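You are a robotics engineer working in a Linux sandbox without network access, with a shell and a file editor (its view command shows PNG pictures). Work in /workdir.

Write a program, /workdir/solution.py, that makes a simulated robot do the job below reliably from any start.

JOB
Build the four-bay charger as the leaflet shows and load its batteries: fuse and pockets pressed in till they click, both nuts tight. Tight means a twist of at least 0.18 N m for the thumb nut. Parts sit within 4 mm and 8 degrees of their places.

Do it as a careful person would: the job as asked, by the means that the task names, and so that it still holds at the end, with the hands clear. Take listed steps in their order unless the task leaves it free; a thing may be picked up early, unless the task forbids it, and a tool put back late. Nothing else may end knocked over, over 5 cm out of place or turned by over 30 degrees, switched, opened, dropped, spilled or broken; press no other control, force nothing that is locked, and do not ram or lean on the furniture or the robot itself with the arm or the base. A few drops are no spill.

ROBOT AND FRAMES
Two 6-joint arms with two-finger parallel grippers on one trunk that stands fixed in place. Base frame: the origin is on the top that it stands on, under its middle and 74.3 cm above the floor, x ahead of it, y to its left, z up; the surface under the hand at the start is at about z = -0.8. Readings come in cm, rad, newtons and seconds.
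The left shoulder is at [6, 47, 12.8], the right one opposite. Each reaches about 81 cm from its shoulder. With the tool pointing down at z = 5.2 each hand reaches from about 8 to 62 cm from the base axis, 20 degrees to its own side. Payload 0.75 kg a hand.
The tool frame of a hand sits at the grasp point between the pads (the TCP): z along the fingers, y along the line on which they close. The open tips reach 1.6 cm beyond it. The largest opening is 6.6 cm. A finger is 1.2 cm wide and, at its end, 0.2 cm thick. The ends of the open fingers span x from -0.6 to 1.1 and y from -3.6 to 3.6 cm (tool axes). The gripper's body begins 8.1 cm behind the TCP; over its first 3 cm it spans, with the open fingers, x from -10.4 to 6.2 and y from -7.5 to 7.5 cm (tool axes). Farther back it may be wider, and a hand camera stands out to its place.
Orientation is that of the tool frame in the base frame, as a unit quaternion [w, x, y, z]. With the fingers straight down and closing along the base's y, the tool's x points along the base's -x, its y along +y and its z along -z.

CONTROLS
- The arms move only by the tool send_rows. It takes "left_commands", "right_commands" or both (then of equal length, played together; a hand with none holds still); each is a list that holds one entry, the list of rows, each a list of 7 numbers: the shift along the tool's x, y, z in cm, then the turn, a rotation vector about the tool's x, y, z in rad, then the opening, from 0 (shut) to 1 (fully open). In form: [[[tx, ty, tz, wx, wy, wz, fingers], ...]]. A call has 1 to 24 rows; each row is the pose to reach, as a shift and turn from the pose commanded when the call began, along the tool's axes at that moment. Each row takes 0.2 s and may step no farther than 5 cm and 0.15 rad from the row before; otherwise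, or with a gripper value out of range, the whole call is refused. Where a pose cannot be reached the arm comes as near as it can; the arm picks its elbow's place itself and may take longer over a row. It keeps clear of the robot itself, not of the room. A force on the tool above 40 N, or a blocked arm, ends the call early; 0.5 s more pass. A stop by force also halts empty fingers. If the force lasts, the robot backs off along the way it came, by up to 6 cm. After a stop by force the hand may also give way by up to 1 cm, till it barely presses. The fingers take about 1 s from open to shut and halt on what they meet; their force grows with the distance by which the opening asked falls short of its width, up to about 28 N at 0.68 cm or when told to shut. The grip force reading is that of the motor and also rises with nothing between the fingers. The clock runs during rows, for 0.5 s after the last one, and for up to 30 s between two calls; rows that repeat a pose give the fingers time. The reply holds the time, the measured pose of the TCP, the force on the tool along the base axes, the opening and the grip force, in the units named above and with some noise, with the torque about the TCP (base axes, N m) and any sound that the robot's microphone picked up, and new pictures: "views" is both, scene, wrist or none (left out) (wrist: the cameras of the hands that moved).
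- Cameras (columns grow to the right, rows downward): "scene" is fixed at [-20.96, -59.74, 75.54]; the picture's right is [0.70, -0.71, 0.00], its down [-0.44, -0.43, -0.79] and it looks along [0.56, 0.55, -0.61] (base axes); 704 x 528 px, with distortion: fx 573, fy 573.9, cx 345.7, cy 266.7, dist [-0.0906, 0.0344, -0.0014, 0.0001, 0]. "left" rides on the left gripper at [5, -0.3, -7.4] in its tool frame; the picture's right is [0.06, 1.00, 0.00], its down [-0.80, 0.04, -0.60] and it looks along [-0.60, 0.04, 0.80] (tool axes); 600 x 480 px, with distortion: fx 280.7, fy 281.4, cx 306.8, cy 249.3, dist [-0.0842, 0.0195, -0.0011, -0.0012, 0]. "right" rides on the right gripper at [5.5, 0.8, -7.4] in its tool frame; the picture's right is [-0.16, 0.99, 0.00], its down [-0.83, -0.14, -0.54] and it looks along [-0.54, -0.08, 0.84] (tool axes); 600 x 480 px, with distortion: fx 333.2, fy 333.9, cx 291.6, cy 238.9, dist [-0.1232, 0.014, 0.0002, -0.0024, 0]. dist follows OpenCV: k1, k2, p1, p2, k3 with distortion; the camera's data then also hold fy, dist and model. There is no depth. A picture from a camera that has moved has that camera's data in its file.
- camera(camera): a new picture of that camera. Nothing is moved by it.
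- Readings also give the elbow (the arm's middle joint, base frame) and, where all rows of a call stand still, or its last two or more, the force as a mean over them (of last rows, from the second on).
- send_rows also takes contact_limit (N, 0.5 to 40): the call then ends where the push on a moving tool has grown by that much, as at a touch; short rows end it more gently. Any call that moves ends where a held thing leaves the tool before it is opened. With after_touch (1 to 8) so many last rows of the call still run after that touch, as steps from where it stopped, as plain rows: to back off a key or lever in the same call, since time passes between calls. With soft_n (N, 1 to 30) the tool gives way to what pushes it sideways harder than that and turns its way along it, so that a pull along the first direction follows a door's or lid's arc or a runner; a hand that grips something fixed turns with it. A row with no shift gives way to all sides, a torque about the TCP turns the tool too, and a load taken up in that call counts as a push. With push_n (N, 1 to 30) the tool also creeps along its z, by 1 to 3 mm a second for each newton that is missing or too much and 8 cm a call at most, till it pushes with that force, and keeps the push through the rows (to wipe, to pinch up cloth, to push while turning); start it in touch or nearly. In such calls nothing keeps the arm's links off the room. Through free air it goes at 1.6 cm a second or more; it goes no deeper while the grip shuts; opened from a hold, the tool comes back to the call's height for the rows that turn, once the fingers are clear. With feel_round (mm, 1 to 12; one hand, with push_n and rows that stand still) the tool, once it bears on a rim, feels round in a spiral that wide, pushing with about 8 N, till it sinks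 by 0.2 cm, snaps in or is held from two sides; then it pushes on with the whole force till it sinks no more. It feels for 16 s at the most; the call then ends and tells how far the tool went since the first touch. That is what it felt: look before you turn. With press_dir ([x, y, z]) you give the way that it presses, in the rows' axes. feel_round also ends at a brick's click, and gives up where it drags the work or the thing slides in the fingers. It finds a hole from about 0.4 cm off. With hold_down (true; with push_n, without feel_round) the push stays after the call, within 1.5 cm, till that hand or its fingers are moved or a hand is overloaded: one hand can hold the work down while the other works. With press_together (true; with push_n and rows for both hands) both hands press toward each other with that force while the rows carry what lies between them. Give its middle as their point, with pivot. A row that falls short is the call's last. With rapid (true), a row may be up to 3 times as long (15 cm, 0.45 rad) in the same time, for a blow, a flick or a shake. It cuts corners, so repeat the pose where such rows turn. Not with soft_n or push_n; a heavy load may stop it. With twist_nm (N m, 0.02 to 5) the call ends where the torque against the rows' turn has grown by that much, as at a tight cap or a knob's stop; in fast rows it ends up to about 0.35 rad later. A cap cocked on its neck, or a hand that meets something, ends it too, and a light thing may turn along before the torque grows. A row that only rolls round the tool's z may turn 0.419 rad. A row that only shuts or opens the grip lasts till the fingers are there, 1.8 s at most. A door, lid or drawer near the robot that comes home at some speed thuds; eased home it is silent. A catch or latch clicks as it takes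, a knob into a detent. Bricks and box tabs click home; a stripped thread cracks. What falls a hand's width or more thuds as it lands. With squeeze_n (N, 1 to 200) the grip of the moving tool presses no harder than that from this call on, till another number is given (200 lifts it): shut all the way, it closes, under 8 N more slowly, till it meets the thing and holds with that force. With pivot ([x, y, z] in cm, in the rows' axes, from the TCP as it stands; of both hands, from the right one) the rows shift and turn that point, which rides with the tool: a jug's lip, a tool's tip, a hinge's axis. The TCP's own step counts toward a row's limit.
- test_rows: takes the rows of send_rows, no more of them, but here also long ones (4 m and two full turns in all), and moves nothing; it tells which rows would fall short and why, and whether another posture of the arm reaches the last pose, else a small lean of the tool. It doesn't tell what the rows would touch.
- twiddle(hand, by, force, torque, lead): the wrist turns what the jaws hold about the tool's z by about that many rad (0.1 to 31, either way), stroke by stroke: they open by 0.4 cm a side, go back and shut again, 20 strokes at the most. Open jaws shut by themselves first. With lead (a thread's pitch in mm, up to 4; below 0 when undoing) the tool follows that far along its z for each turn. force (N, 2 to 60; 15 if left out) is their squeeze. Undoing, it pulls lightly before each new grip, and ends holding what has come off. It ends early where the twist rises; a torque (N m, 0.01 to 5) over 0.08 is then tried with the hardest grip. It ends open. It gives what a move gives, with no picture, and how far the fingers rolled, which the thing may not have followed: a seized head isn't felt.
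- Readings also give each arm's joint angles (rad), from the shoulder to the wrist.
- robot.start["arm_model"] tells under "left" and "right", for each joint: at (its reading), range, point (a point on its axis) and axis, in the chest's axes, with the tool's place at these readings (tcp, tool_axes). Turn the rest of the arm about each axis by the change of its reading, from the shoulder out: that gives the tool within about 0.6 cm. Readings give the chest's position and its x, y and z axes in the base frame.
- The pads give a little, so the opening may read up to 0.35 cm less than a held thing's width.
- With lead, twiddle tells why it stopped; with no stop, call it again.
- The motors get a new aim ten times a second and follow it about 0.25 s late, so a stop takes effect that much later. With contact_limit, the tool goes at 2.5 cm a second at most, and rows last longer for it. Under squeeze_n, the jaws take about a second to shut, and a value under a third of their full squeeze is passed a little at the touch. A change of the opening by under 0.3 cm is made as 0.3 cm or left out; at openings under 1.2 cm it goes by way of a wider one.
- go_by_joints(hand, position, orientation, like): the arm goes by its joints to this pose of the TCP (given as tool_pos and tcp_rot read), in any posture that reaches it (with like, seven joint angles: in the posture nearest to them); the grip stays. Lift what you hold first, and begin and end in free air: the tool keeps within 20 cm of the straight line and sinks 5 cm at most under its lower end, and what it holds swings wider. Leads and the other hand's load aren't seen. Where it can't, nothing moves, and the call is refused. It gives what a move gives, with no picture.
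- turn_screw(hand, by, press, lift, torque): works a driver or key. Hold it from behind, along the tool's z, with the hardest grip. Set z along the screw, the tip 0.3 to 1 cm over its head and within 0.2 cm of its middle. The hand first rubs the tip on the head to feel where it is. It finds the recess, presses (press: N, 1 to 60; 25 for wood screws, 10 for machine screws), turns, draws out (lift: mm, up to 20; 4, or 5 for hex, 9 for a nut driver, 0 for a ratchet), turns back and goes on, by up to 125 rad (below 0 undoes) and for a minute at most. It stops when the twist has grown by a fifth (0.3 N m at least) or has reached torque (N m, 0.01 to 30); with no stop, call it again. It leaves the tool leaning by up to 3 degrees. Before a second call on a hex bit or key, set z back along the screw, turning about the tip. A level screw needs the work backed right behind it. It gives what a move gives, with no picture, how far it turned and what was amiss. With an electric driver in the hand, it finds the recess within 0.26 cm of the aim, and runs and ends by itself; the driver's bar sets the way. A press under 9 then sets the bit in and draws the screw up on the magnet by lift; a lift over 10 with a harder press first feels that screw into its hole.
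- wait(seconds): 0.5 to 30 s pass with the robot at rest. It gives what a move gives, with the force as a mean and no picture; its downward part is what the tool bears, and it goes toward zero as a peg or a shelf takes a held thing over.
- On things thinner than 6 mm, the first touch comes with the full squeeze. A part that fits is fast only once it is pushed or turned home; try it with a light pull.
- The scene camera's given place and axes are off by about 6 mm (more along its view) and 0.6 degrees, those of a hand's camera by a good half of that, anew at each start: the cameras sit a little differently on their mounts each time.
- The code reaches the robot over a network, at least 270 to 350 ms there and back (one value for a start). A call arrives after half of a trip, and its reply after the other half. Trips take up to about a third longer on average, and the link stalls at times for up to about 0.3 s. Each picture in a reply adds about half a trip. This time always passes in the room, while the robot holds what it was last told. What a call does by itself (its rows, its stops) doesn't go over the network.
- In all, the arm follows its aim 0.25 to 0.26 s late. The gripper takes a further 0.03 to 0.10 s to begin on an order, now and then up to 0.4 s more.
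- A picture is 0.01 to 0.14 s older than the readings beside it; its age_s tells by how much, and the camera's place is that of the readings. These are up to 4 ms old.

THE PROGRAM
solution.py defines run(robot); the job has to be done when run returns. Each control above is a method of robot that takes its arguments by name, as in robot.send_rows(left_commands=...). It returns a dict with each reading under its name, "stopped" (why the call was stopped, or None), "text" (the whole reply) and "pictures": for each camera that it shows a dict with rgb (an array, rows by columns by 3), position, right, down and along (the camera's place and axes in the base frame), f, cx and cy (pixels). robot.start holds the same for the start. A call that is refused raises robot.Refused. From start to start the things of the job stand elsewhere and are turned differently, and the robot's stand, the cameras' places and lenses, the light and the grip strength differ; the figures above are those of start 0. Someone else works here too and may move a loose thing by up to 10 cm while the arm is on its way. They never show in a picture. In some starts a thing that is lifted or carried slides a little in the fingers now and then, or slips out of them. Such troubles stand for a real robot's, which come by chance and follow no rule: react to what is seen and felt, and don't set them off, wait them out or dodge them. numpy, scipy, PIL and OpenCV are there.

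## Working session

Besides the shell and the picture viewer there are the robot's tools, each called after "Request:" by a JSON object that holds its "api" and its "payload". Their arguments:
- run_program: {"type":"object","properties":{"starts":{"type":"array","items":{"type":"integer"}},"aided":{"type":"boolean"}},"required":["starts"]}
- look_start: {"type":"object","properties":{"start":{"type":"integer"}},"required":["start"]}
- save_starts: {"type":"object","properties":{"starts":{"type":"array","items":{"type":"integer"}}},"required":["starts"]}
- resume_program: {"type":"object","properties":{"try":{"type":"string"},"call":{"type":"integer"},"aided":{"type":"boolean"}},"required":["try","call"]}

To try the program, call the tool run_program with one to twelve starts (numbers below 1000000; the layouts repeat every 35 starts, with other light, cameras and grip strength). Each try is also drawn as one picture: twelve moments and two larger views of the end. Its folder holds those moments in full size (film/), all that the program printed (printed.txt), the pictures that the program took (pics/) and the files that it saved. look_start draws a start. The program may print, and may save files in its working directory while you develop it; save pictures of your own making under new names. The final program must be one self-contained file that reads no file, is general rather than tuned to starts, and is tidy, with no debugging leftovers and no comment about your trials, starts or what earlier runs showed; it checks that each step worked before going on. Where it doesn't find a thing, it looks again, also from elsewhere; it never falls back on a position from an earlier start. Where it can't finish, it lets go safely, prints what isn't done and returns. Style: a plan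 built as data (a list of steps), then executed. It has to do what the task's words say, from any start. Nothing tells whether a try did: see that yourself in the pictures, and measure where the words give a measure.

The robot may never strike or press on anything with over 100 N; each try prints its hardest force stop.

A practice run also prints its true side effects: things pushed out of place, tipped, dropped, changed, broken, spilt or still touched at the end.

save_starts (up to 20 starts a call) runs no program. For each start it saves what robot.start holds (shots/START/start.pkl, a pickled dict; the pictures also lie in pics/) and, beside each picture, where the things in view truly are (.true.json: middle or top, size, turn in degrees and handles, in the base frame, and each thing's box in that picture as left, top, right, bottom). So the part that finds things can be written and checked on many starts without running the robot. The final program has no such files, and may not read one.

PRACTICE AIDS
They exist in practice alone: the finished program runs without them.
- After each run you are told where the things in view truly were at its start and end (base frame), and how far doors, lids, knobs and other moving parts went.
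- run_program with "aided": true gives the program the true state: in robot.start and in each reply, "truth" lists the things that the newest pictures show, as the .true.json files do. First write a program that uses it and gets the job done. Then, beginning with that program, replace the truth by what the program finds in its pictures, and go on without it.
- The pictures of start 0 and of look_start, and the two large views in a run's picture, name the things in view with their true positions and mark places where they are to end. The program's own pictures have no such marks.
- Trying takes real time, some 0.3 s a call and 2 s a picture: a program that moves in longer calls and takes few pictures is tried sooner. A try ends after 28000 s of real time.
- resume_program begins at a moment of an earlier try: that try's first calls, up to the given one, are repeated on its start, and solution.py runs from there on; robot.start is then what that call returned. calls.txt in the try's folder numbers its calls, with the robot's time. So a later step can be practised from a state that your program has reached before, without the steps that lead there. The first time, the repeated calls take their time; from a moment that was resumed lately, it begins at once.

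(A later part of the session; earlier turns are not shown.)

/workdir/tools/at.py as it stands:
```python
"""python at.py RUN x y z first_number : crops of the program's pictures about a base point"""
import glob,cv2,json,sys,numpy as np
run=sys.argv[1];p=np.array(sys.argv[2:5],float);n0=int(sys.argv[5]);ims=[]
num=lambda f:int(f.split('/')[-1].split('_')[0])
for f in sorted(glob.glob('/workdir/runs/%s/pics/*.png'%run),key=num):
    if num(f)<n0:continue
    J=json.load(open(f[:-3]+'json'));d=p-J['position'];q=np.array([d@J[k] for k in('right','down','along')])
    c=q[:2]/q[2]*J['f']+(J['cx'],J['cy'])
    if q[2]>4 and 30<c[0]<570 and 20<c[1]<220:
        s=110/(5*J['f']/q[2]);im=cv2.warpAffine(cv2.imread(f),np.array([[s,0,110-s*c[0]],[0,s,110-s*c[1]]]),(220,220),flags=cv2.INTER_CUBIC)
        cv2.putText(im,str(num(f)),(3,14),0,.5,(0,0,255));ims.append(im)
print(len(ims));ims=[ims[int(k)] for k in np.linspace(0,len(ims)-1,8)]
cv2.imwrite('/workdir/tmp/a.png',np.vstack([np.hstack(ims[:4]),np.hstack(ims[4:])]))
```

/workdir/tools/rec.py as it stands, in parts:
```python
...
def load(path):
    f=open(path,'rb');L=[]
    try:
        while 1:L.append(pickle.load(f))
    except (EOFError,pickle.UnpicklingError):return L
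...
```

Request:
{"api": "run_program", "payload": {"starts": [133,134,135,136,137,138,139,146,147,148,149,150], "aided": false}}

```text
start 133: the program ran to its end; ended at 2418 s after 1183 calls; force stops 0; side effects: none; picture: runs/071_start133/film.png
truly, at the start (base frame, cm): charger chassis middle [29.6, -3.0, 3.1], turned -90.0 degrees; power supply middle [28.9, 19.5, 0.9], turned 64.0 degrees; circuit card middle [43.4, -2.4, 1.9], turned 96.0 degrees; circuit card middle [44.0, -4.6, 1.9], turned 96.0 degrees; circuit card middle [44.4, -8.4, 1.9], turned 94.0 degrees; circuit card middle [44.7, -12.2, 1.9], turned 96.0 degrees; cooling fan middle [23.7, -36.7, 1.3], turned -163.0 degrees; capacitor middle [39.2, -48.2, 1.0], turned 68.0 degrees; charger cover middle [47.6, 36.1, 3.2], turned -48.0 degrees; training pack middle [32.7, -34.7, 3.7], turned 77.0 degrees; training pack middle [37.5, -35.7, 3.7], turned 77.0 degrees; training pack middle [42.3, -36.8, 3.7], turned 77.0 degrees; training pack middle [47.0, -37.9, 3.7], turned 77.0 degrees; fuse middle [34.0, -49.0, -0.4], turned -116.0 degrees; thumb nut middle [26.7, -18.5, 0.0], turned 25.0 degrees; thumb nut middle [18.8, -29.6, 0.0], turned -150.0 degrees
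truly, at the end (base frame, cm): charger chassis middle [29.5, -3.0, 3.1], turned -90.0 degrees; charger cover middle [29.5, -3.0, 4.1], turned -90.0 degrees; training pack middle [34.3, 1.4, 9.9], turned -90.0 degrees; training pack middle [24.6, 1.4, 9.9], turned -90.0 degrees; training pack middle [34.4, -7.4, 9.9], turned -90.0 degrees; training pack middle [24.5, -7.3, 9.9], turned -91.0 degrees; thumb nut middle [29.5, -12.4, 6.4], turned -73.0 degrees; thumb nut middle [29.5, 6.3, 6.4], turned 39.0 degrees; battery pocket middle [24.5, -7.3, 6.6], turned 90.0 degrees; battery pocket middle [34.5, 1.4, 6.6], turned 90.0 degrees; battery pocket middle [34.5, -7.3, 6.6], turned -90.0 degrees; battery pocket middle [24.5, 1.4, 6.6], turned 90.0 degrees; battery holder middle [39.9, -36.3, 0.3], turned -13.0 degrees; loading coil middle [46.5, -52.2, 1.6], turned 95.0 degrees; cross hub middle [27.4, -57.5, 0.0], turned -36.0 degrees; knurled collar middle [35.6, -58.2, -0.2], turned 105.0 degrees
The charger is built and loaded.

start 134: the program ran to its end; ended at 2199 s after 1108 calls; force stops 0; side effects: none; picture: runs/071_start134/film.png
truly, at the start (base frame, cm): charger chassis middle [25.8, 0.7, 3.0], turned -87.0 degrees; power supply middle [11.0, -17.9, 0.9], turned 118.0 degrees; circuit card middle [38.8, 7.1, 1.9], turned 89.0 degrees; circuit card middle [38.9, 3.3, 1.9], turned 91.0 degrees; circuit card middle [38.7, 1.2, 1.9], turned 92.0 degrees; circuit card middle [39.0, -4.1, 1.9], turned 91.0 degrees; cooling fan middle [38.8, -12.9, 1.2], turned -154.0 degrees; capacitor middle [0.7, -7.7, 1.0], turned -54.0 degrees; charger cover middle [35.7, 27.5, 3.2], turned -96.0 degrees; training pack middle [12.8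, -33.6, 3.6], turned 104.0 degrees; training pack middle [17.5, -32.4, 3.6], turned 104.0 degrees; training pack middle [22.1, -31.2, 3.6], turned 104.0 degrees; training pack middle [26.7, -30.1, 3.6], turned 104.0 degrees; fuse middle [41.3, -26.7, -0.4], turned -107.0 degrees; thumb nut middle [33.8, -26.4, 0.0], turned -85.0 degrees; thumb nut middle [9.4, 7.6, 0.0], turned -171.0 degrees
truly, at the end (base frame, cm): charger chassis middle [25.6, 0.7, 3.0], turned -88.0 degrees; charger cover middle [25.5, 0.6, 4.0], turned 92.0 degrees; training pack middle [30.1, 5.0, 9.7], turned -88.0 degrees; training pack middle [20.8, -3.8, 9.7], turned -88.0 degrees; training pack middle [20.5, 4.7, 9.7], turned -88.0 degrees; training pack middle [30.5, -3.4, 9.7], turned -88.0 degrees; thumb nut middle [25.9, -8.5, 6.3], turned 77.0 degrees; battery pocket middle [20.5, 4.7, 6.4], turned 92.0 degrees; battery pocket middle [20.8, -3.8, 6.4], turned -88.0 degrees; battery pocket middle [30.6, -3.4, 6.4], turned 92.0 degrees; battery pocket middle [30.2, 5.1, 6.4], turned -88.0 degrees; knurled collar middle [37.4, -45.3, -0.2], turned 93.0 degrees; cross hub middle [23.6, -46.4, 0.1], turned -61.0 degrees; loading coil middle [43.7, -45.1, 1.6], turned 149.0 degrees; clamp disc middle [28.3, -58.5, -0.1], turned -94.0 degrees; insulator middle [42.1, -55.9, 0.1], turned -66.0 degrees
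The charger is built and loaded.

start 135: the program ran to its end; ended at 2448 s after 1285 calls; force stops 0; side effects: none; picture: runs/071_start135/film.png
truly, at the start (base frame, cm): charger chassis middle [30.8, -7.5, 3.3], turned -97.0 degrees; power supply middle [25.4, -29.5, 1.2], turned 71.0 degrees; circuit card middle [45.0, 1.9, 2.2], turned 94.0 degrees; circuit card middle [45.2, -1.9, 2.2], turned 94.0 degrees; circuit card middle [46.1, -4.2, 2.2], turned -87.0 degrees; circuit card middle [45.8, -9.4, 2.2], turned 94.0 degrees; cooling fan middle [26.4, -52.0, 1.5], turned -2.0 degrees; capacitor middle [51.2, -38.4, 1.3], turned 11.0 degrees; charger cover middle [45.2, 16.8, 3.5], turned -99.0 degrees; training pack middle [24.5, -40.1, 3.9], turned 92.0 degrees; training pack middle [29.3, -40.0, 3.9], turned -87.0 degrees; training pack middle [34.1, -39.8, 3.9], turned 92.0 degrees; training pack middle [38.9, -39.6, 3.9], turned 92.0 degrees; fuse middle [45.1, -16.5, -0.1], turned -155.0 degrees; thumb nut middle [43.4, -33.1, 0.3], turned 80.0 degrees; thumb nut middle [18.4, -45.9, 0.3], turned -101.0 degrees
truly, at the end (base frame, cm): charger chassis middle [30.7, -7.6, 3.3], turned -98.0 degrees; charger cover middle [30.7, -7.7, 4.3], turned -98.0 degrees; training pack middle [35.0, -12.6, 10.0], turned -97.0 degrees; training pack middle [26.5, -2.7, 10.0], turned -98.0 degrees; training pack middle [36.1, -4.2, 10.0], turned -97.0 degrees; training pack middle [25.3, -11.2, 10.0], turned -98.0 degrees; thumb nut middle [31.9, 1.5, 6.6], turned 127.0 degrees; thumb nut middle [29.5, -16.7, 6.6], turned 100.0 degrees; battery pocket middle [35.0, -12.6, 6.8], turned 83.0 degrees; battery pocket middle [26.4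, -2.8, 6.8], turned 83.0 degrees; battery pocket middle [25.3, -11.3, 6.8], turned -98.0 degrees; battery pocket middle [36.2, -4.1, 6.8], turned -98.0 degrees; battery holder middle [31.7, -39.9, 0.6], turned 2.0 degrees; loading coil middle [43.4, -55.5, 2.0], turned 95.0 degrees; fuse holder middle [35.1, -28.8, 0.4], turned -122.0 degrees; cross hub middle [16.5, -56.2, 0.4], turned -58.0 degrees
The nut: no grip brings it to its seat.
The nut: no grip brings it to its seat.
The nut: no grip brings it to its seat.
The charger is built and loaded.

start 136: the program ran to its end; ended at 2436 s after 1180 calls; force stops 0; side effects: none; picture: runs/071_start136/film.png
truly, at the start (base frame, cm): charger chassis middle [19.4, 2.4, 3.5], turned 2.0 degrees; power supply middle [18.1, -19.4, 1.4], turned -89.0 degrees; circuit card middle [43.6, 9.3, 2.4], turned 114.0 degrees; circuit card middle [45.1, 5.8, 2.4], turned 114.0 degrees; circuit card middle [46.6, 2.3, 2.4], turned 114.0 degrees; circuit card middle [48.1, -1.1, 2.4], turned 114.0 degrees; cooling fan middle [49.5, -22.1, 1.8], turned 162.0 degrees; charger cover middle [45.5, 37.5, 3.7], turned -7.0 degrees; training pack middle [29.8, -21.7, 4.2], turned 65.0 degrees; training pack middle [34.2, -23.7, 4.2], turned 65.0 degrees; training pack middle [38.6, -25.7, 4.2], turned 65.0 degrees; training pack middle [43.0, -27.8, 4.2], turned 65.0 degrees; fuse middle [36.1, 5.7, 0.1], turned 44.0 degrees; thumb nut middle [41.7, -7.6, 0.5], turned 125.0 degrees; thumb nut middle [26.4, -16.4, 0.5], turned 160.0 degrees; battery pocket middle [-0.3, 24.4, 0.9], turned 66.0 degrees
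truly, at the end (base frame, cm): charger chassis middle [19.3, 2.1, 3.5], turned 3.0 degrees; charger cover middle [19.3, 2.1, 4.5], turned -177.0 degrees; training pack middle [14.7, 6.9, 10.3], turned 2.0 degrees; training pack middle [15.2, -3.0, 10.3], turned 3.0 degrees; training pack middle [23.4, 7.3, 10.3], turned 4.0 degrees; training pack middle [24.0, -2.6, 10.3], turned 3.0 degrees; thumb nut middle [28.5, 2.6, 6.9], turned -174.0 degrees; thumb nut middle [10.0, 1.7, 6.9], turned -76.0 degrees; battery pocket middle [23.9, -2.6, 7.0], turned -177.0 degrees; battery pocket middle [15.3, -3.1, 7.0], turned -177.0 degrees; battery pocket middle [23.4, 7.3, 7.0], turned 3.0 degrees; battery pocket middle [14.8, 6.8, 7.0], turned 3.0 degrees; cross hub middle [32.0, -41.6, 0.6], turned -74.0 degrees; knurled collar middle [36.6, -49.0, 0.3], turned 62.0 degrees; copper sleeve middle [31.4, -60.8, 2.2], turned -64.0 degrees; clamp disc middle [42.5, -52.9, 0.3], turned -114.0 degrees
The charger is built and loaded.

start 137: the program ran to its end; ended at 2431 s after 1222 calls; force stops 0; side effects: none; picture: runs/071_start137/film.png
truly, at the start (base frame, cm): charger chassis middle [19.8, -10.8, 3.5], turned 6.0 degrees; power supply middle [33.8, 8.5, 1.5], turned -123.0 degrees; circuit card middle [44.0, 0.9, 2.4], turned -96.0 degrees; circuit card middle [43.1, -1.3, 2.4], turned 80.0 degrees; circuit card middle [43.0, -6.1, 2.4], turned 82.0 degrees; circuit card middle [42.5, -9.6, 2.4], turned 82.0 degrees; cooling fan middle [11.8, -29.9, 1.8], turned -177.0 degrees; capacitor middle [51.0, -42.3, 1.5], turned -148.0 degrees; charger cover middle [47.9, 30.8, 3.6], turned 7.0 degrees; training pack middle [29.8, -34.5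, 4.1], turned 93.0 degrees; training pack middle [34.3, -34.3, 4.1], turned 93.0 degrees; training pack middle [38.9, -34.0, 4.1], turned -85.0 degrees; training pack middle [43.4, -33.8, 4.1], turned -86.0 degrees; fuse middle [34.4, -12.3, 0.3], turned -50.0 degrees; thumb nut middle [34.8, -17.2, 0.6], turned 67.0 degrees; thumb nut middle [25.4, -22.8, 0.6], turned 110.0 degrees
truly, at the end (base frame, cm): charger chassis middle [19.7, -11.0, 3.5], turned 5.0 degrees; charger cover middle [19.7, -10.9, 4.4], turned -175.0 degrees; training pack middle [15.2, -6.7, 9.8], turned 6.0 degrees; training pack middle [16.0, -15.9, 9.8], turned 6.0 degrees; training pack middle [23.3, -6.0, 9.8], turned 5.0 degrees; training pack middle [24.2, -15.1, 9.8], turned 6.0 degrees; thumb nut middle [28.3, -10.2, 6.6], turned -172.0 degrees; thumb nut middle [11.1, -11.8, 6.6], turned -107.0 degrees; battery pocket middle [23.3, -5.9, 6.7], turned 5.0 degrees; battery pocket middle [15.2, -6.7, 6.7], turned 5.0 degrees; battery pocket middle [24.1, -15.2, 6.7], turned 5.0 degrees; battery pocket middle [16.1, -15.9, 6.7], turned -175.0 degrees; loading coil middle [39.4, -49.2, 2.4], turned 140.0 degrees; cross hub middle [24.9, -51.2, 0.7], turned -74.0 degrees; battery holder middle [36.6, -34.2, 0.9], turned 3.0 degrees; knurled collar middle [28.6, -60.8, 0.5], turned 48.0 degrees
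The card: it is not to be found.
The charger is built and loaded.

start 138: the program ran to its end; ended at 2367 s after 1175 calls; force stops 0; side effects: none; picture: runs/071_start138/film.png
truly, at the start (base frame, cm): charger chassis middle [19.2, 7.5, 2.8], turned -158.0 degrees; power supply middle [32.9, -10.7, 0.9], turned -1.0 degrees; circuit card middle [43.8, 12.5, 1.8], turned 73.0 degrees; circuit card middle [42.8, 9.2, 1.8], turned -108.0 degrees; circuit card middle [41.8, 5.9, 1.8], turned 73.0 degrees; circuit card middle [40.8, 2.6, 1.8], turned 73.0 degrees; cooling fan middle [45.6, -9.3, 1.2], turned 51.0 degrees; capacitor middle [42.5, -33.4, 1.0], turned -124.0 degrees; charger cover middle [47.9, 46.2, 3.0], turned 26.0 degrees; training pack middle [20.4, -21.1, 3.4], turned 91.0 degrees; training pack middle [24.8, -21.2, 3.4], turned 89.0 degrees; training pack middle [29.2, -21.3, 3.4], turned 89.0 degrees; training pack middle [33.6, -21.5, 3.4], turned 89.0 degrees; fuse middle [11.4, -15.1, -0.3], turned 141.0 degrees; thumb nut middle [51.0, -10.5, 0.1], turned 129.0 degrees; thumb nut middle [32.6, -28.5, 0.1], turned 134.0 degrees
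truly, at the end (base frame, cm): charger chassis middle [19.1, 7.6, 2.8], turned -157.0 degrees; charger cover middle [19.1, 7.7, 3.7], turned 23.0 degrees; training pack middle [24.3, 5.1, 9.0], turned -157.0 degrees; training pack middle [17.2, 2.0, 9.0], turned -158.0 degrees; training pack middle [13.8, 10.4, 9.0], turned -158.0 degrees; training pack middle [21.0, 13.4, 9.0], turned -157.0 degrees; thumb nut middle [11.3, 4.4, 5.9], turned -147.0 degrees; thumb nut middle [26.8, 10.9, 5.9], turned 159.0 degrees; battery pocket middle [24.4, 5.0, 6.0], turned 23.0 degrees; battery pocket middle [17.2, 2.0, 6.0], turned -157.0 degrees; battery pocket middle [13.7, 10.3, 6.0], turned -157.0 degrees; battery pocket middle [21.0, 13.3, 6.0], turned -158.0 degrees; knurled collar middle [30.4, -48.0, 0.0], turned 70.0 degrees; insulator middle [38.0, -50.6, 0.2], turned -106.0 degrees; cross hub middle [23.4, -47.0, 0.2], turned -149.0 degrees; clamp disc middle [33.7, -55.9, 0.0], turned -85.0 degrees
The cover: it is not where it was.
The charger is built and loaded.

start 139: the program ran to its end; ended at 2875 s after 1364 calls; force stops 0; side effects: none; picture: runs/071_start139/film.png
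truly, at the start (base frame, cm): charger chassis middle [28.7, -3.8, 3.4], turned -92.0 degrees; power supply middle [11.3, -16.6, 1.2], turned 172.0 degrees; circuit card middle [43.2, 10.4, 2.2], turned 94.0 degrees; circuit card middle [43.5, 6.6, 2.2], turned 94.0 degrees; circuit card middle [44.3, 1.4, 2.2], turned 92.0 degrees; circuit card middle [44.0, -1.1, 2.2], turned 94.0 degrees; capacitor middle [17.0, -5.9, 1.3], turned -80.0 degrees; charger cover middle [43.0, 27.5, 3.5], turned -170.0 degrees; training pack middle [29.4, -37.5, 4.0], turned 103.0 degrees; training pack middle [34.1, -36.2, 4.0], turned 105.0 degrees; training pack middle [38.9, -35.0, 4.0], turned 105.0 degrees; training pack middle [43.6, -33.7, 4.0], turned 105.0 degrees; fuse middle [33.1, -24.4, -0.1], turned 86.0 degrees; thumb nut middle [35.9, -19.5, 0.3], turned 79.0 degrees; thumb nut middle [12.2, -24.7, 0.3], turned -91.0 degrees; battery pocket middle [21.1, 31.5, 0.7], turned 75.0 degrees
truly, at the end (base frame, cm): charger chassis middle [28.6, -3.7, 3.4], turned -92.0 degrees; charger cover middle [28.6, -3.7, 4.4], turned 88.0 degrees; training pack middle [33.7, 0.4, 10.2], turned -92.0 degrees; training pack middle [23.8, 0.8, 10.2], turned -92.0 degrees; training pack middle [33.5, -8.3, 10.2], turned -91.0 degrees; training pack middle [23.4, -8.0, 10.2], turned -91.0 degrees; thumb nut middle [28.3, -13.0, 6.8], turned 91.0 degrees; thumb nut middle [28.9, 5.7, 6.8], turned 138.0 degrees; battery pocket middle [33.7, 0.5, 6.9], turned -91.0 degrees; battery pocket middle [23.7, 0.7, 6.9], turned 88.0 degrees; battery pocket middle [33.5, -8.2, 6.9], turned 88.0 degrees; battery pocket middle [23.5, -8.0, 6.9], turned -92.0 degrees; battery holder middle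 [36.5, -35.6, 0.6], turned 15.0 degrees; knurled collar middle [34.5, -55.7, 0.1], turned 98.0 degrees; loading coil middle [43.0, -57.2, 1.8], turned 80.0 degrees; cross hub middle [25.3, -58.0, 0.4], turned -71.0 degrees
The power supply: it slipped in the fingers.
The power supply: it slipped in the fingers.
One hand is not lifted clear: it slipped in the fingers.
The pocket: it slipped in the fingers.
The charger is built and loaded.

start 146: the program ran to its end; ended at 2533 s after 1198 calls; force stops 0; side effects: none; picture: runs/071_start146/film.png
truly, at the start (base frame, cm): charger chassis middle [20.0, 23.6, 2.8], turned -154.0 degrees; power supply middle [37.6, 48.4, 0.9], turned 79.0 degrees; circuit card middle [47.2, 24.2, 1.8], turned 57.0 degrees; circuit card middle [45.3, 21.2, 1.8], turned 57.0 degrees; circuit card middle [43.4, 18.2, 1.8], turned 57.0 degrees; circuit card middle [41.5, 15.2, 1.8], turned 57.0 degrees; cooling fan middle [29.0, 38.9, 1.2], turned -95.0 degrees; capacitor middle [37.6, 33.1, 0.9], turned 167.0 degrees; charger cover middle [52.0, 51.5, 3.0], turned -112.0 degrees; training pack middle [18.2, -6.6, 3.4], turned 56.0 degrees; training pack middle [21.9, -9.2, 3.4], turned 56.0 degrees; training pack middle [25.7, -11.8, 3.4], turned 56.0 degrees; training pack middle [29.5, -14.3, 3.4], turned 56.0 degrees; fuse middle [48.5, 0.3, -0.4], turned -128.0 degrees; thumb nut middle [26.3, 11.6, 0.0], turned -12.0 degrees; thumb nut middle [32.8, 13.1, 0.0], turned 28.0 degrees
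truly, at the end (base frame, cm): charger chassis middle [19.8, 23.9, 2.8], turned -155.0 degrees; charger cover middle [19.8, 23.9, 3.8], turned 25.0 degrees; training pack middle [25.5, 21.4, 9.2], turned -155.0 degrees; training pack middle [21.6, 29.7, 9.2], turned -155.0 degrees; training pack middle [18.1, 18.0, 9.2], turned -154.0 degrees; training pack middle [14.3, 26.3, 9.2], turned -155.0 degrees; thumb nut middle [27.7, 27.7, 6.0], turned 47.0 degrees; thumb nut middle [12.0, 20.2, 6.0], turned 47.0 degrees; battery pocket middle [21.5, 29.8, 6.1], turned 25.0 degrees; battery pocket middle [18.2, 17.9, 6.1], turned -155.0 degrees; battery pocket middle [14.2, 26.3, 6.1], turned -155.0 degrees; battery pocket middle [25.5, 21.4, 6.1], turned 25.0 degrees; leaflet middle [53.8, -49.8, 12.2], turned -100.0 degrees; copper sleeve middle [20.1, -37.9, 1.7], turned -109.0 degrees; insulator middle [39.9, -36.6, 0.2], turned -142.0 degrees; clamp disc middle [24.3, -31.0, -0.1], turned -131.0 degrees
The card: it came down on the rim.
The fuse: it slipped in the fingers.
The pocket: it is not where it was.
The charger is built and loaded.

start 147: the program ran to its end; ended at 2572 s after 1229 calls; force stops 0; side effects: none; picture: runs/071_start147/film.png
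truly, at the start (base frame, cm): charger chassis middle [26.8, 13.8, 2.9], turned -84.0 degrees; power supply middle [30.3, -6.0, 1.0], turned -137.0 degrees; circuit card middle [40.1, 26.4, 1.8], turned 81.0 degrees; circuit card middle [39.6, 23.0, 1.8], turned 81.0 degrees; circuit card middle [39.1, 19.7, 1.8], turned 81.0 degrees; circuit card middle [39.6, 17.4, 1.8], turned -95.0 degrees; cooling fan middle [48.0, -11.7, 1.3], turned 168.0 degrees; capacitor middle [38.5, 5.9, 1.0], turned 24.0 degrees; charger cover middle [34.9, 55.8, 3.0], turned -76.0 degrees; training pack middle [27.1, -24.1, 3.4], turned 90.0 degrees; training pack middle [31.4, -24.1, 3.4], turned 90.0 degrees; training pack middle [35.7, -24.1, 3.4], turned 90.0 degrees; training pack middle [40.1, -24.1, 3.4], turned 90.0 degrees; fuse middle [40.3, 1.9, -0.2], turned -92.0 degrees; thumb nut middle [41.8, -11.0, 0.1], turned -115.0 degrees; thumb nut middle [23.3, 0.5, 0.1], turned -137.0 degrees
truly, at the end (base frame, cm): charger chassis middle [26.5, 13.9, 2.9], turned -85.0 degrees; charger cover middle [26.5, 13.9, 3.8], turned 95.0 degrees; training pack middle [30.7, 18.1, 8.9], turned -85.0 degrees; training pack middle [21.7, 17.4, 8.9], turned -85.0 degrees; training pack middle [31.2, 10.5, 8.9], turned -85.0 degrees; training pack middle [22.4, 9.7, 8.9], turned -86.0 degrees; thumb nut middle [27.1, 5.7, 5.9], turned -3.0 degrees; thumb nut middle [25.8, 22.2, 5.9], turned 154.0 degrees; battery pocket middle [22.4, 9.7, 6.0], turned -85.0 degrees; battery pocket middle [31.2, 10.4, 6.0], turned -86.0 degrees; battery pocket middle [21.8, 17.4, 6.0], turned -85.0 degrees; battery pocket middle [30.6, 18.1, 6.0], turned -85.0 degrees; copper sleeve middle [24.3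, -51.6, 2.1], turned -116.0 degrees; clamp disc middle [33.9, -45.6, 0.1], turned -101.0 degrees; insulator middle [42.6, -41.0, 0.3], turned -89.0 degrees; knurled collar middle [36.9, -33.5, 0.1], turned 67.0 degrees
The pocket: it is not where it was.
The charger is built and loaded.

start 148: the program ran to its end; ended at 2344 s after 1165 calls; force stops 0; side effects: none; picture: runs/071_start148/film.png
truly, at the start (base frame, cm): charger chassis middle [19.4, -6.0, 2.5], turned 59.0 degrees; power supply middle [18.6, 30.0, 0.6], turned -85.0 degrees; circuit card middle [50.3, 6.5, 1.5], turned 74.0 degrees; circuit card middle [49.4, 3.2, 1.5], turned 74.0 degrees; circuit card middle [48.4, -0.1, 1.5], turned 74.0 degrees; circuit card middle [47.4, -3.5, 1.5], turned 74.0 degrees; cooling fan middle [11.1, -32.8, 0.9], turned 97.0 degrees; capacitor middle [39.0, -20.9, 0.7], turned 15.0 degrees; charger cover middle [46.1, 25.3, 2.7], turned -93.0 degrees; training pack middle [34.0, -36.5, 3.1], turned 92.0 degrees; training pack middle [38.4, -36.4, 3.1], turned 92.0 degrees; training pack middle [42.8, -36.2, 3.1], turned 92.0 degrees; training pack middle [47.2, -36.0, 3.1], turned 92.0 degrees; fuse middle [26.1, -45.4, -0.6], turned 71.0 degrees; thumb nut middle [19.1, -28.2, -0.2], turned 31.0 degrees; thumb nut middle [48.7, -19.7, -0.2], turned 132.0 degrees
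truly, at the end (base frame, cm): charger chassis middle [19.5, -6.3, 2.5], turned 59.0 degrees; charger cover middle [19.6, -6.3, 3.5], turned -121.0 degrees; training pack middle [13.6, -7.3, 8.7], turned 60.0 degrees; training pack middle [21.5, -11.9, 8.7], turned 60.0 degrees; training pack middle [17.8, -0.6, 8.7], turned 59.0 degrees; training pack middle [25.5, -5.1, 8.7], turned 60.0 degrees; thumb nut middle [15.2, -13.5, 5.6], turned -110.0 degrees; thumb nut middle [23.9, 1.0, 5.6], turned -9.0 degrees; battery pocket middle [13.7, -7.3, 5.7], turned 60.0 degrees; battery pocket middle [25.5, -5.2, 5.7], turned 59.0 degrees; battery pocket middle [17.7, -0.6, 5.7], turned -121.0 degrees; battery pocket middle [21.4, -11.9, 5.7], turned 59.0 degrees; loading coil middle [40.7, -52.4, 1.7], turned 99.0 degrees; knurled collar middle [31.1, -51.1, -0.3], turned 106.0 degrees; battery holder middle [40.6, -36.3, 0.1], turned 2.0 degrees; cross hub middle [19.3, -51.1, -0.1], turned -49.0 degrees
The cover: it slipped in the fingers.
The pocket: it is not where it was.
The pack: it came down on the rim.
The charger is built and loaded.

start 149: the program ran to its end; ended at 2671 s after 1288 calls; force stops 0; side effects: none; picture: runs/071_start149/film.png
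truly, at the start (base frame, cm): charger chassis middle [20.4, -3.9, 3.0], turned -35.0 degrees; power supply middle [26.5, -19.4, 1.1], turned -3.0 degrees; circuit card middle [40.9, -1.6, 1.9], turned -103.0 degrees; circuit card middle [40.0, -5.0, 1.9], turned 75.0 degrees; circuit card middle [39.9, -7.3, 1.9], turned -106.0 degrees; circuit card middle [38.3, -11.6, 1.9], turned 75.0 degrees; cooling fan middle [35.7, -41.8, 1.3], turned 39.0 degrees; capacitor middle [42.6, -25.8, 1.1], turned -166.0 degrees; charger cover middle [42.4, 26.1, 3.1], turned -95.0 degrees; training pack middle [22.0, -34.8, 3.5], turned 96.0 degrees; training pack middle [26.4, -34.4, 3.5], turned 96.0 degrees; training pack middle [30.7, -34.0, 3.5], turned 96.0 degrees; training pack middle [35.1, -33.6, 3.5], turned 96.0 degrees; fuse middle [40.8, -40.4, -0.1], turned -76.0 degrees; thumb nut middle [2.8, -32.9, 0.2], turned -162.0 degrees; thumb nut middle [1.3, -20.6, 0.2], turned -91.0 degrees
truly, at the end (base frame, cm): charger chassis middle [20.1, -4.4, 3.0], turned -38.0 degrees; charger cover middle [20.1, -4.3, 3.9], turned -37.0 degrees; training pack middle [20.6, -10.3, 9.1], turned -37.0 degrees; training pack middle [14.2, -5.5, 9.1], turned -38.0 degrees; training pack middle [19.8, 1.6, 9.1], turned -37.0 degrees; training pack middle [25.9, -3.1, 9.1], turned -38.0 degrees; thumb nut middle [26.8, -9.5, 6.0], turned 15.0 degrees; thumb nut middle [13.5, 0.7, 6.0], turned 78.0 degrees; battery pocket middle [20.5, -10.3, 6.1], turned -37.0 degrees; battery pocket middle [19.7, 1.6, 6.1], turned 143.0 degrees; battery pocket middle [25.9, -3.1, 6.1], turned -37.0 degrees; battery pocket middle [14.3, -5.5, 6.1], turned 143.0 degrees; knurled collar middle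 [33.4, -51.0, 0.2], turned 50.0 degrees; loading coil middle [42.8, -51.9, 2.0], turned 71.0 degrees; battery holder middle [28.5, -34.2, 0.5], turned 6.0 degrees; cross hub middle [23.2, -54.4, 0.4], turned -100.0 degrees
The nut: it is not to be found.
The pocket: it is not where it was.
The charger is built and loaded.

start 150: the program ran to its end; ended at 2449 s after 1201 calls; force stops 0; side effects: none; picture: runs/071_start150/film.png
truly, at the start (base frame, cm): charger chassis middle [27.4, 0.5, 3.9], turned -94.0 degrees; power supply middle [42.2, -29.2, 1.8], turned 76.0 degrees; circuit card middle [43.6, 11.5, 2.7], turned 78.0 degrees; circuit card middle [42.6, 9.2, 2.7], turned 77.0 degrees; circuit card middle [41.8, 5.5, 2.7], turned 77.0 degrees; circuit card middle [40.9, 1.9, 2.7], turned 77.0 degrees; cooling fan middle [33.8, 18.5, 2.1], turned 91.0 degrees; capacitor middle [14.9, -2.4, 1.8], turned -179.0 degrees; charger cover middle [43.7, 32.6, 4.0], turned -84.0 degrees; training pack middle [11.7, -30.8, 4.5], turned 103.0 degrees; training pack middle [16.4, -29.7, 4.5], turned 103.0 degrees; training pack middle [21.1, -28.6, 4.5], turned 103.0 degrees; training pack middle [25.8, -27.6, 4.5], turned 103.0 degrees; fuse middle [28.9, -17.0, 0.5], turned 65.0 degrees; thumb nut middle [39.9, -2.9, 0.8], turned 79.0 degrees; thumb nut middle [40.3, -12.6, 0.8], turned -26.0 degrees
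truly, at the end (base frame, cm): charger chassis middle [27.4, 0.4, 3.9], turned -94.0 degrees; charger cover middle [27.4, 0.3, 4.9], turned -94.0 degrees; training pack middle [32.6, 4.3, 10.6], turned -94.0 degrees; training pack middle [22.7, 5.0, 10.6], turned -94.0 degrees; training pack middle [22.2, -3.5, 10.6], turned -94.0 degrees; training pack middle [32.0, -4.3, 10.6], turned -94.0 degrees; thumb nut middle [26.8, -8.8, 7.2], turned 39.0 degrees; thumb nut middle [28.1, 9.6, 7.2], turned -120.0 degrees; battery pocket middle [22.2, -3.6, 7.3], turned 86.0 degrees; battery pocket middle [32.0, -4.3, 7.3], turned 86.0 degrees; battery pocket middle [22.8, 5.0, 7.3], turned -94.0 degrees; battery pocket middle [32.6, 4.3, 7.3], turned -94.0 degrees; loading coil middle [33.6, -47.3, 2.4], turned 116.0 degrees; knurled collar middle [27.0, -52.7, 0.7], turned 141.0 degrees; cross hub middle [20.4, -43.5, 0.9], turned -56.0 degrees; insulator middle [41.6, -57.9, 0.9], turned -122.0 degrees
The charger is built and loaded.
```

```bash
cd /workdir; cmp solution.py tmp/solution_071.py && cmp solution.py runs/071_start150/solution.py && echo "solution.py is the tested build"
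python3 tools/at.py 071_start134 25.2 9.8 6.3 900; cp tmp/a.png tmp/b.png
python3 - <<'F'
import glob,cv2,json,numpy as np
C={133:(29.6,-3,3.1,-90),134:(25.8,.7,3,-87),135:(30.8,-7.5,3.3,-97),136:(19.4,2.4,3.5,2),137:(19.8,-10.8,3.5,6),138:(19.2,7.5,2.8,-158),139:(28.7,-3.8,3.4,-92),146:(20,23.6,2.8,-154),147:(26.8,13.8,2.9,-84),148:(19.4,-6,2.5,59),149:(20.4,-3.9,3,-35),150:(27.4,.5,3.9,-94)}
num=lambda f:int(f.split('/')[-1].split('_')[0]);ims=[]
for s,(x,y,z,a) in C.items():
    a=np.radians(a);R=np.array([[np.cos(a),-np.sin(a),0],[np.sin(a),np.cos(a),0],[0,0,1]]);o=np.array([x,y,z])
    pts=np.array([(0,0,-1),(6.8,-3.5,0),(6.9,4,-.5),(-6,-3.5,-.5),(-5,3.7,-.5)])@R.T+o;best=None
    for f in sorted(glob.glob('runs/071_start%d/pics/*.png'%s),key=num):
        if not 300<num(f)<800:continue
        J=json.load(open(f[:-3]+'json'));q=(pts-J['position'])@np.array([J[k] for k in('right','down','along')]).T
        if q[:,2].min()<3:continue
        c=q[:,:2]/q[:,2:]*J['f']+(J['cx'],J['cy']);ins=((c>0)&(c<(600,480))).all(1)
        if not ins[1]:continue
        im=cv2.imread(f);h=cv2.cvtColor(im,cv2.COLOR_BGR2HSV)
        def frac(k,lo,hi,sat):
            r=int(2.5*J['f']/q[k,2]);u,v=c[k].astype(int)
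            if not ins[k]:return 0
            w=h[max(v-r,0):v+r,max(u-r,0):u+r];return ((w[...,0]>=lo)&(w[...,0]<=hi)&(w[...,1]>sat)&(w[...,2]>30)).sum()/(4*r*r)
        if frac(1,6,24,170)<.025:continue
        sc=(frac(2,100,125,140)>.03)*2+(frac(3,45,85,90)>.01)*2+ins.sum()*.5+num(f)/1000
        if best is None or sc>best[0]:best=(sc,im,c,q,num(f))
    _,im,c,q,n=best;m=(c.max(0)+c.min(0))/2;k=min(np.array([380,320])/(np.ptp(c,axis=0)+7*300/q[0,2]))
    im=cv2.warpAffine(im,np.array([[k,0,190-k*m[0]],[0,k,160-k*m[1]]]),(380,320),flags=cv2.INTER_CUBIC);im=(255*(im/255)**.75).astype(np.uint8)
    cv2.putText(im,'%d/%d'%(s,n),(3,16),0,.55,(0,0,255),2);ims.append(im)
cv2.imwrite('tmp/a.png',np.vstack([np.hstack(ims[i:i+4]) for i in(0,4,8)]))
F
```

```text
solution.py is the tested build
15
```

View /workdir/tmp/a.png

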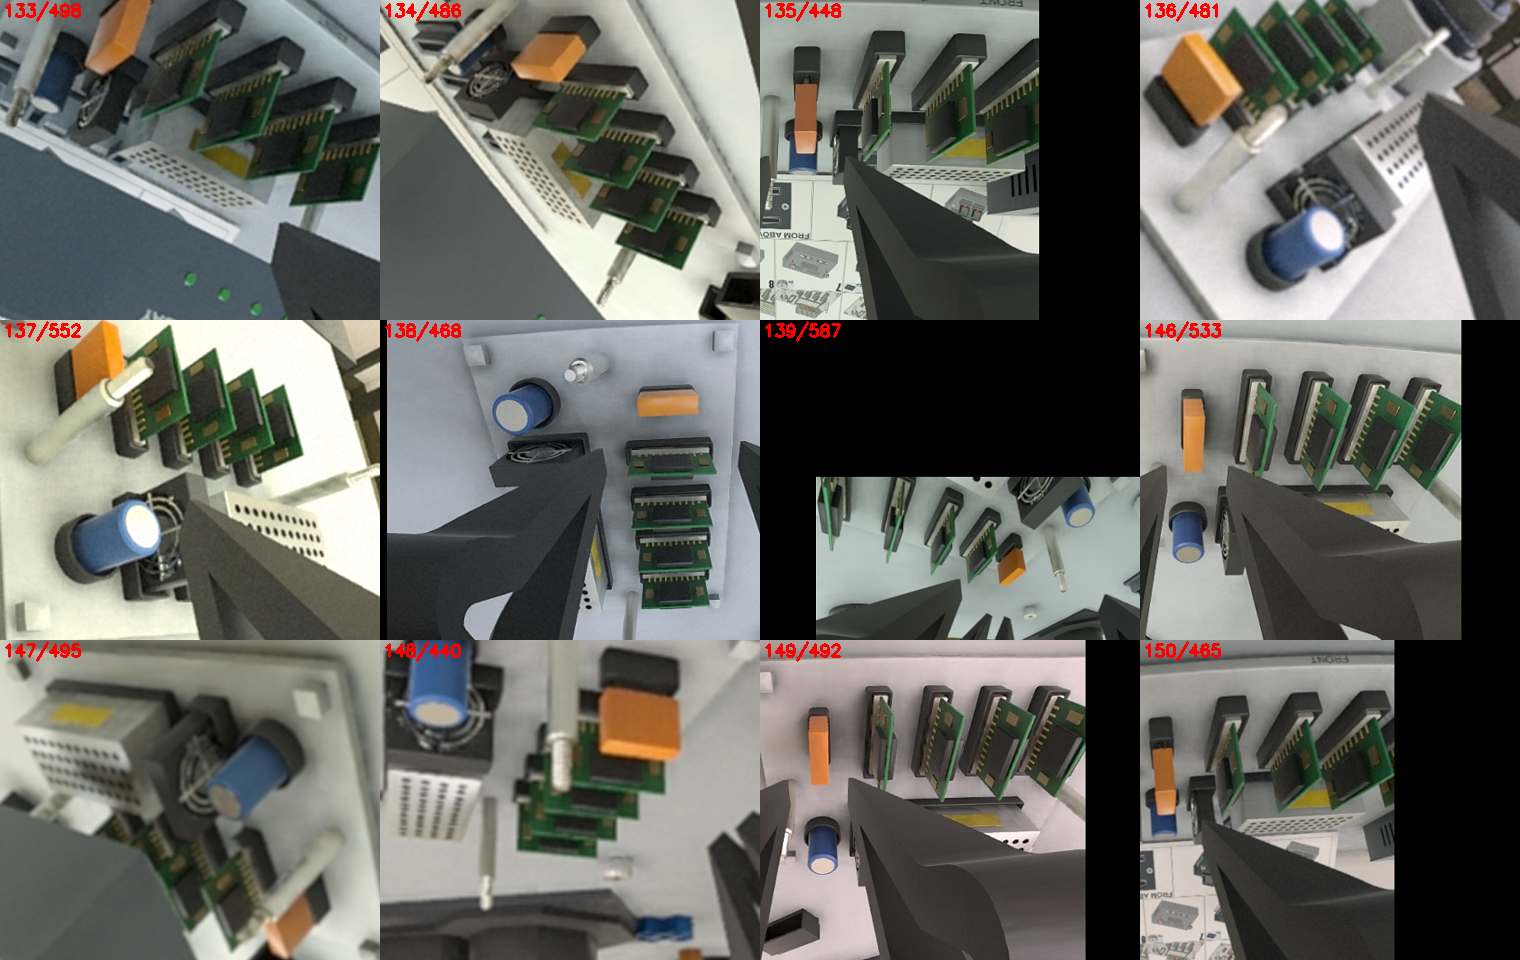

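View /workdir/tmp/b.png

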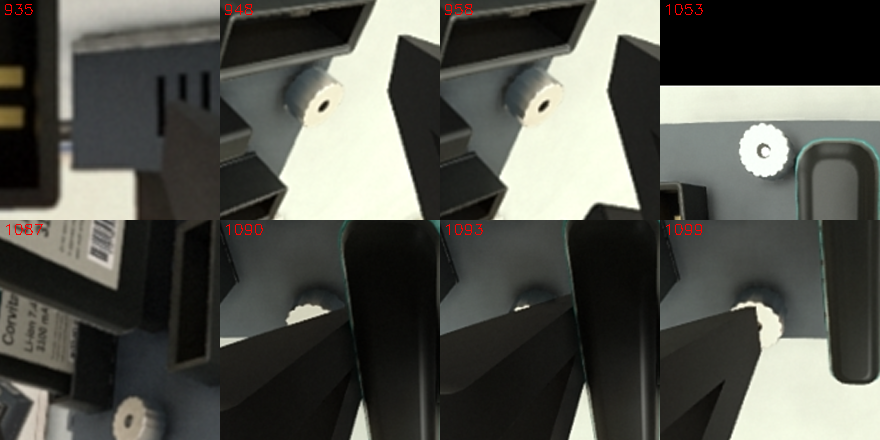

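```bash
cd /workdir; python3 - <<'F'
import glob,cv2,json,numpy as np
C={135:(30.8,-7.5,3.3,-97,448),148:(19.4,-6,2.5,59,440),150:(27.4,.5,3.9,-94,465)}
num=lambda f:int(f.split('/')[-1].split('_')[0]);rows=[]
for s,(x,y,z,a,n0) in C.items():
    a=np.radians(a);R=np.array([[np.cos(a),-np.sin(a),0],[np.sin(a),np.cos(a),0],[0,0,1]]);p=R@(6.8,-3.5,-.8)+(x,y,z);ims=[]
    for f in sorted(glob.glob('runs/071_start%d/pics/*.png'%s),key=num):
        if not n0<=num(f)<n0+130:continue
        J=json.load(open(f[:-3]+'json'));q=np.array([J[k] for k in('right','down','along')])@(p-J['position'])
        if q[2]<3:continue
        c=q[:2]/q[2]*J['f']+(J['cx'],J['cy']);k=100/(4.5*J['f']/q[2])
        im=cv2.warpAffine(cv2.imread(f),np.array([[k,0,100-k*c[0]],[0,k,100-k*c[1]]]),(200,200),flags=cv2.INTER_CUBIC);h=cv2.cvtColor(im,cv2.COLOR_BGR2HSV)
        if ((h[...,0]>=6)&(h[...,0]<=24)&(h[...,1]>130)&(h[...,2]>50)).mean()>.015:
            cv2.putText(im,'%d/%d%s'%(s,num(f),f.split('_')[-1][0]),(3,14),0,.5,(0,0,255),2);ims.append(im)
    ims=ims[:1]+ims[1:][-6:];rows.append(np.hstack(ims+[ims[0]*0]*(7-len(ims))))
cv2.imwrite('tmp/a.png',np.vstack(rows))
F
cmp solution.py runs/071_start150/solution.py && echo "solution.py is the tested build"; grep -c "^The .*slipped" runs/071_start*/printed.txt | grep -v ":0"
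```

```text
solution.py is the tested build
runs/071_start139/printed.txt:3
runs/071_start146/printed.txt:1
runs/071_start148/printed.txt:1
```

View /workdir/tmp/a.png

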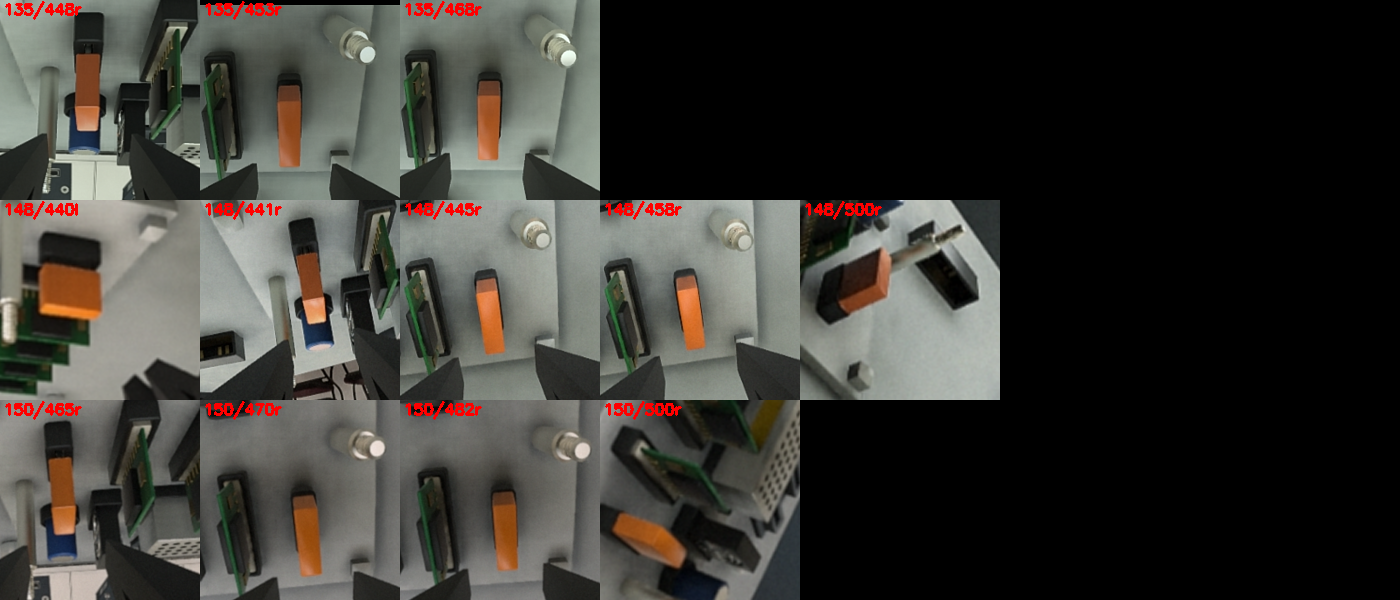

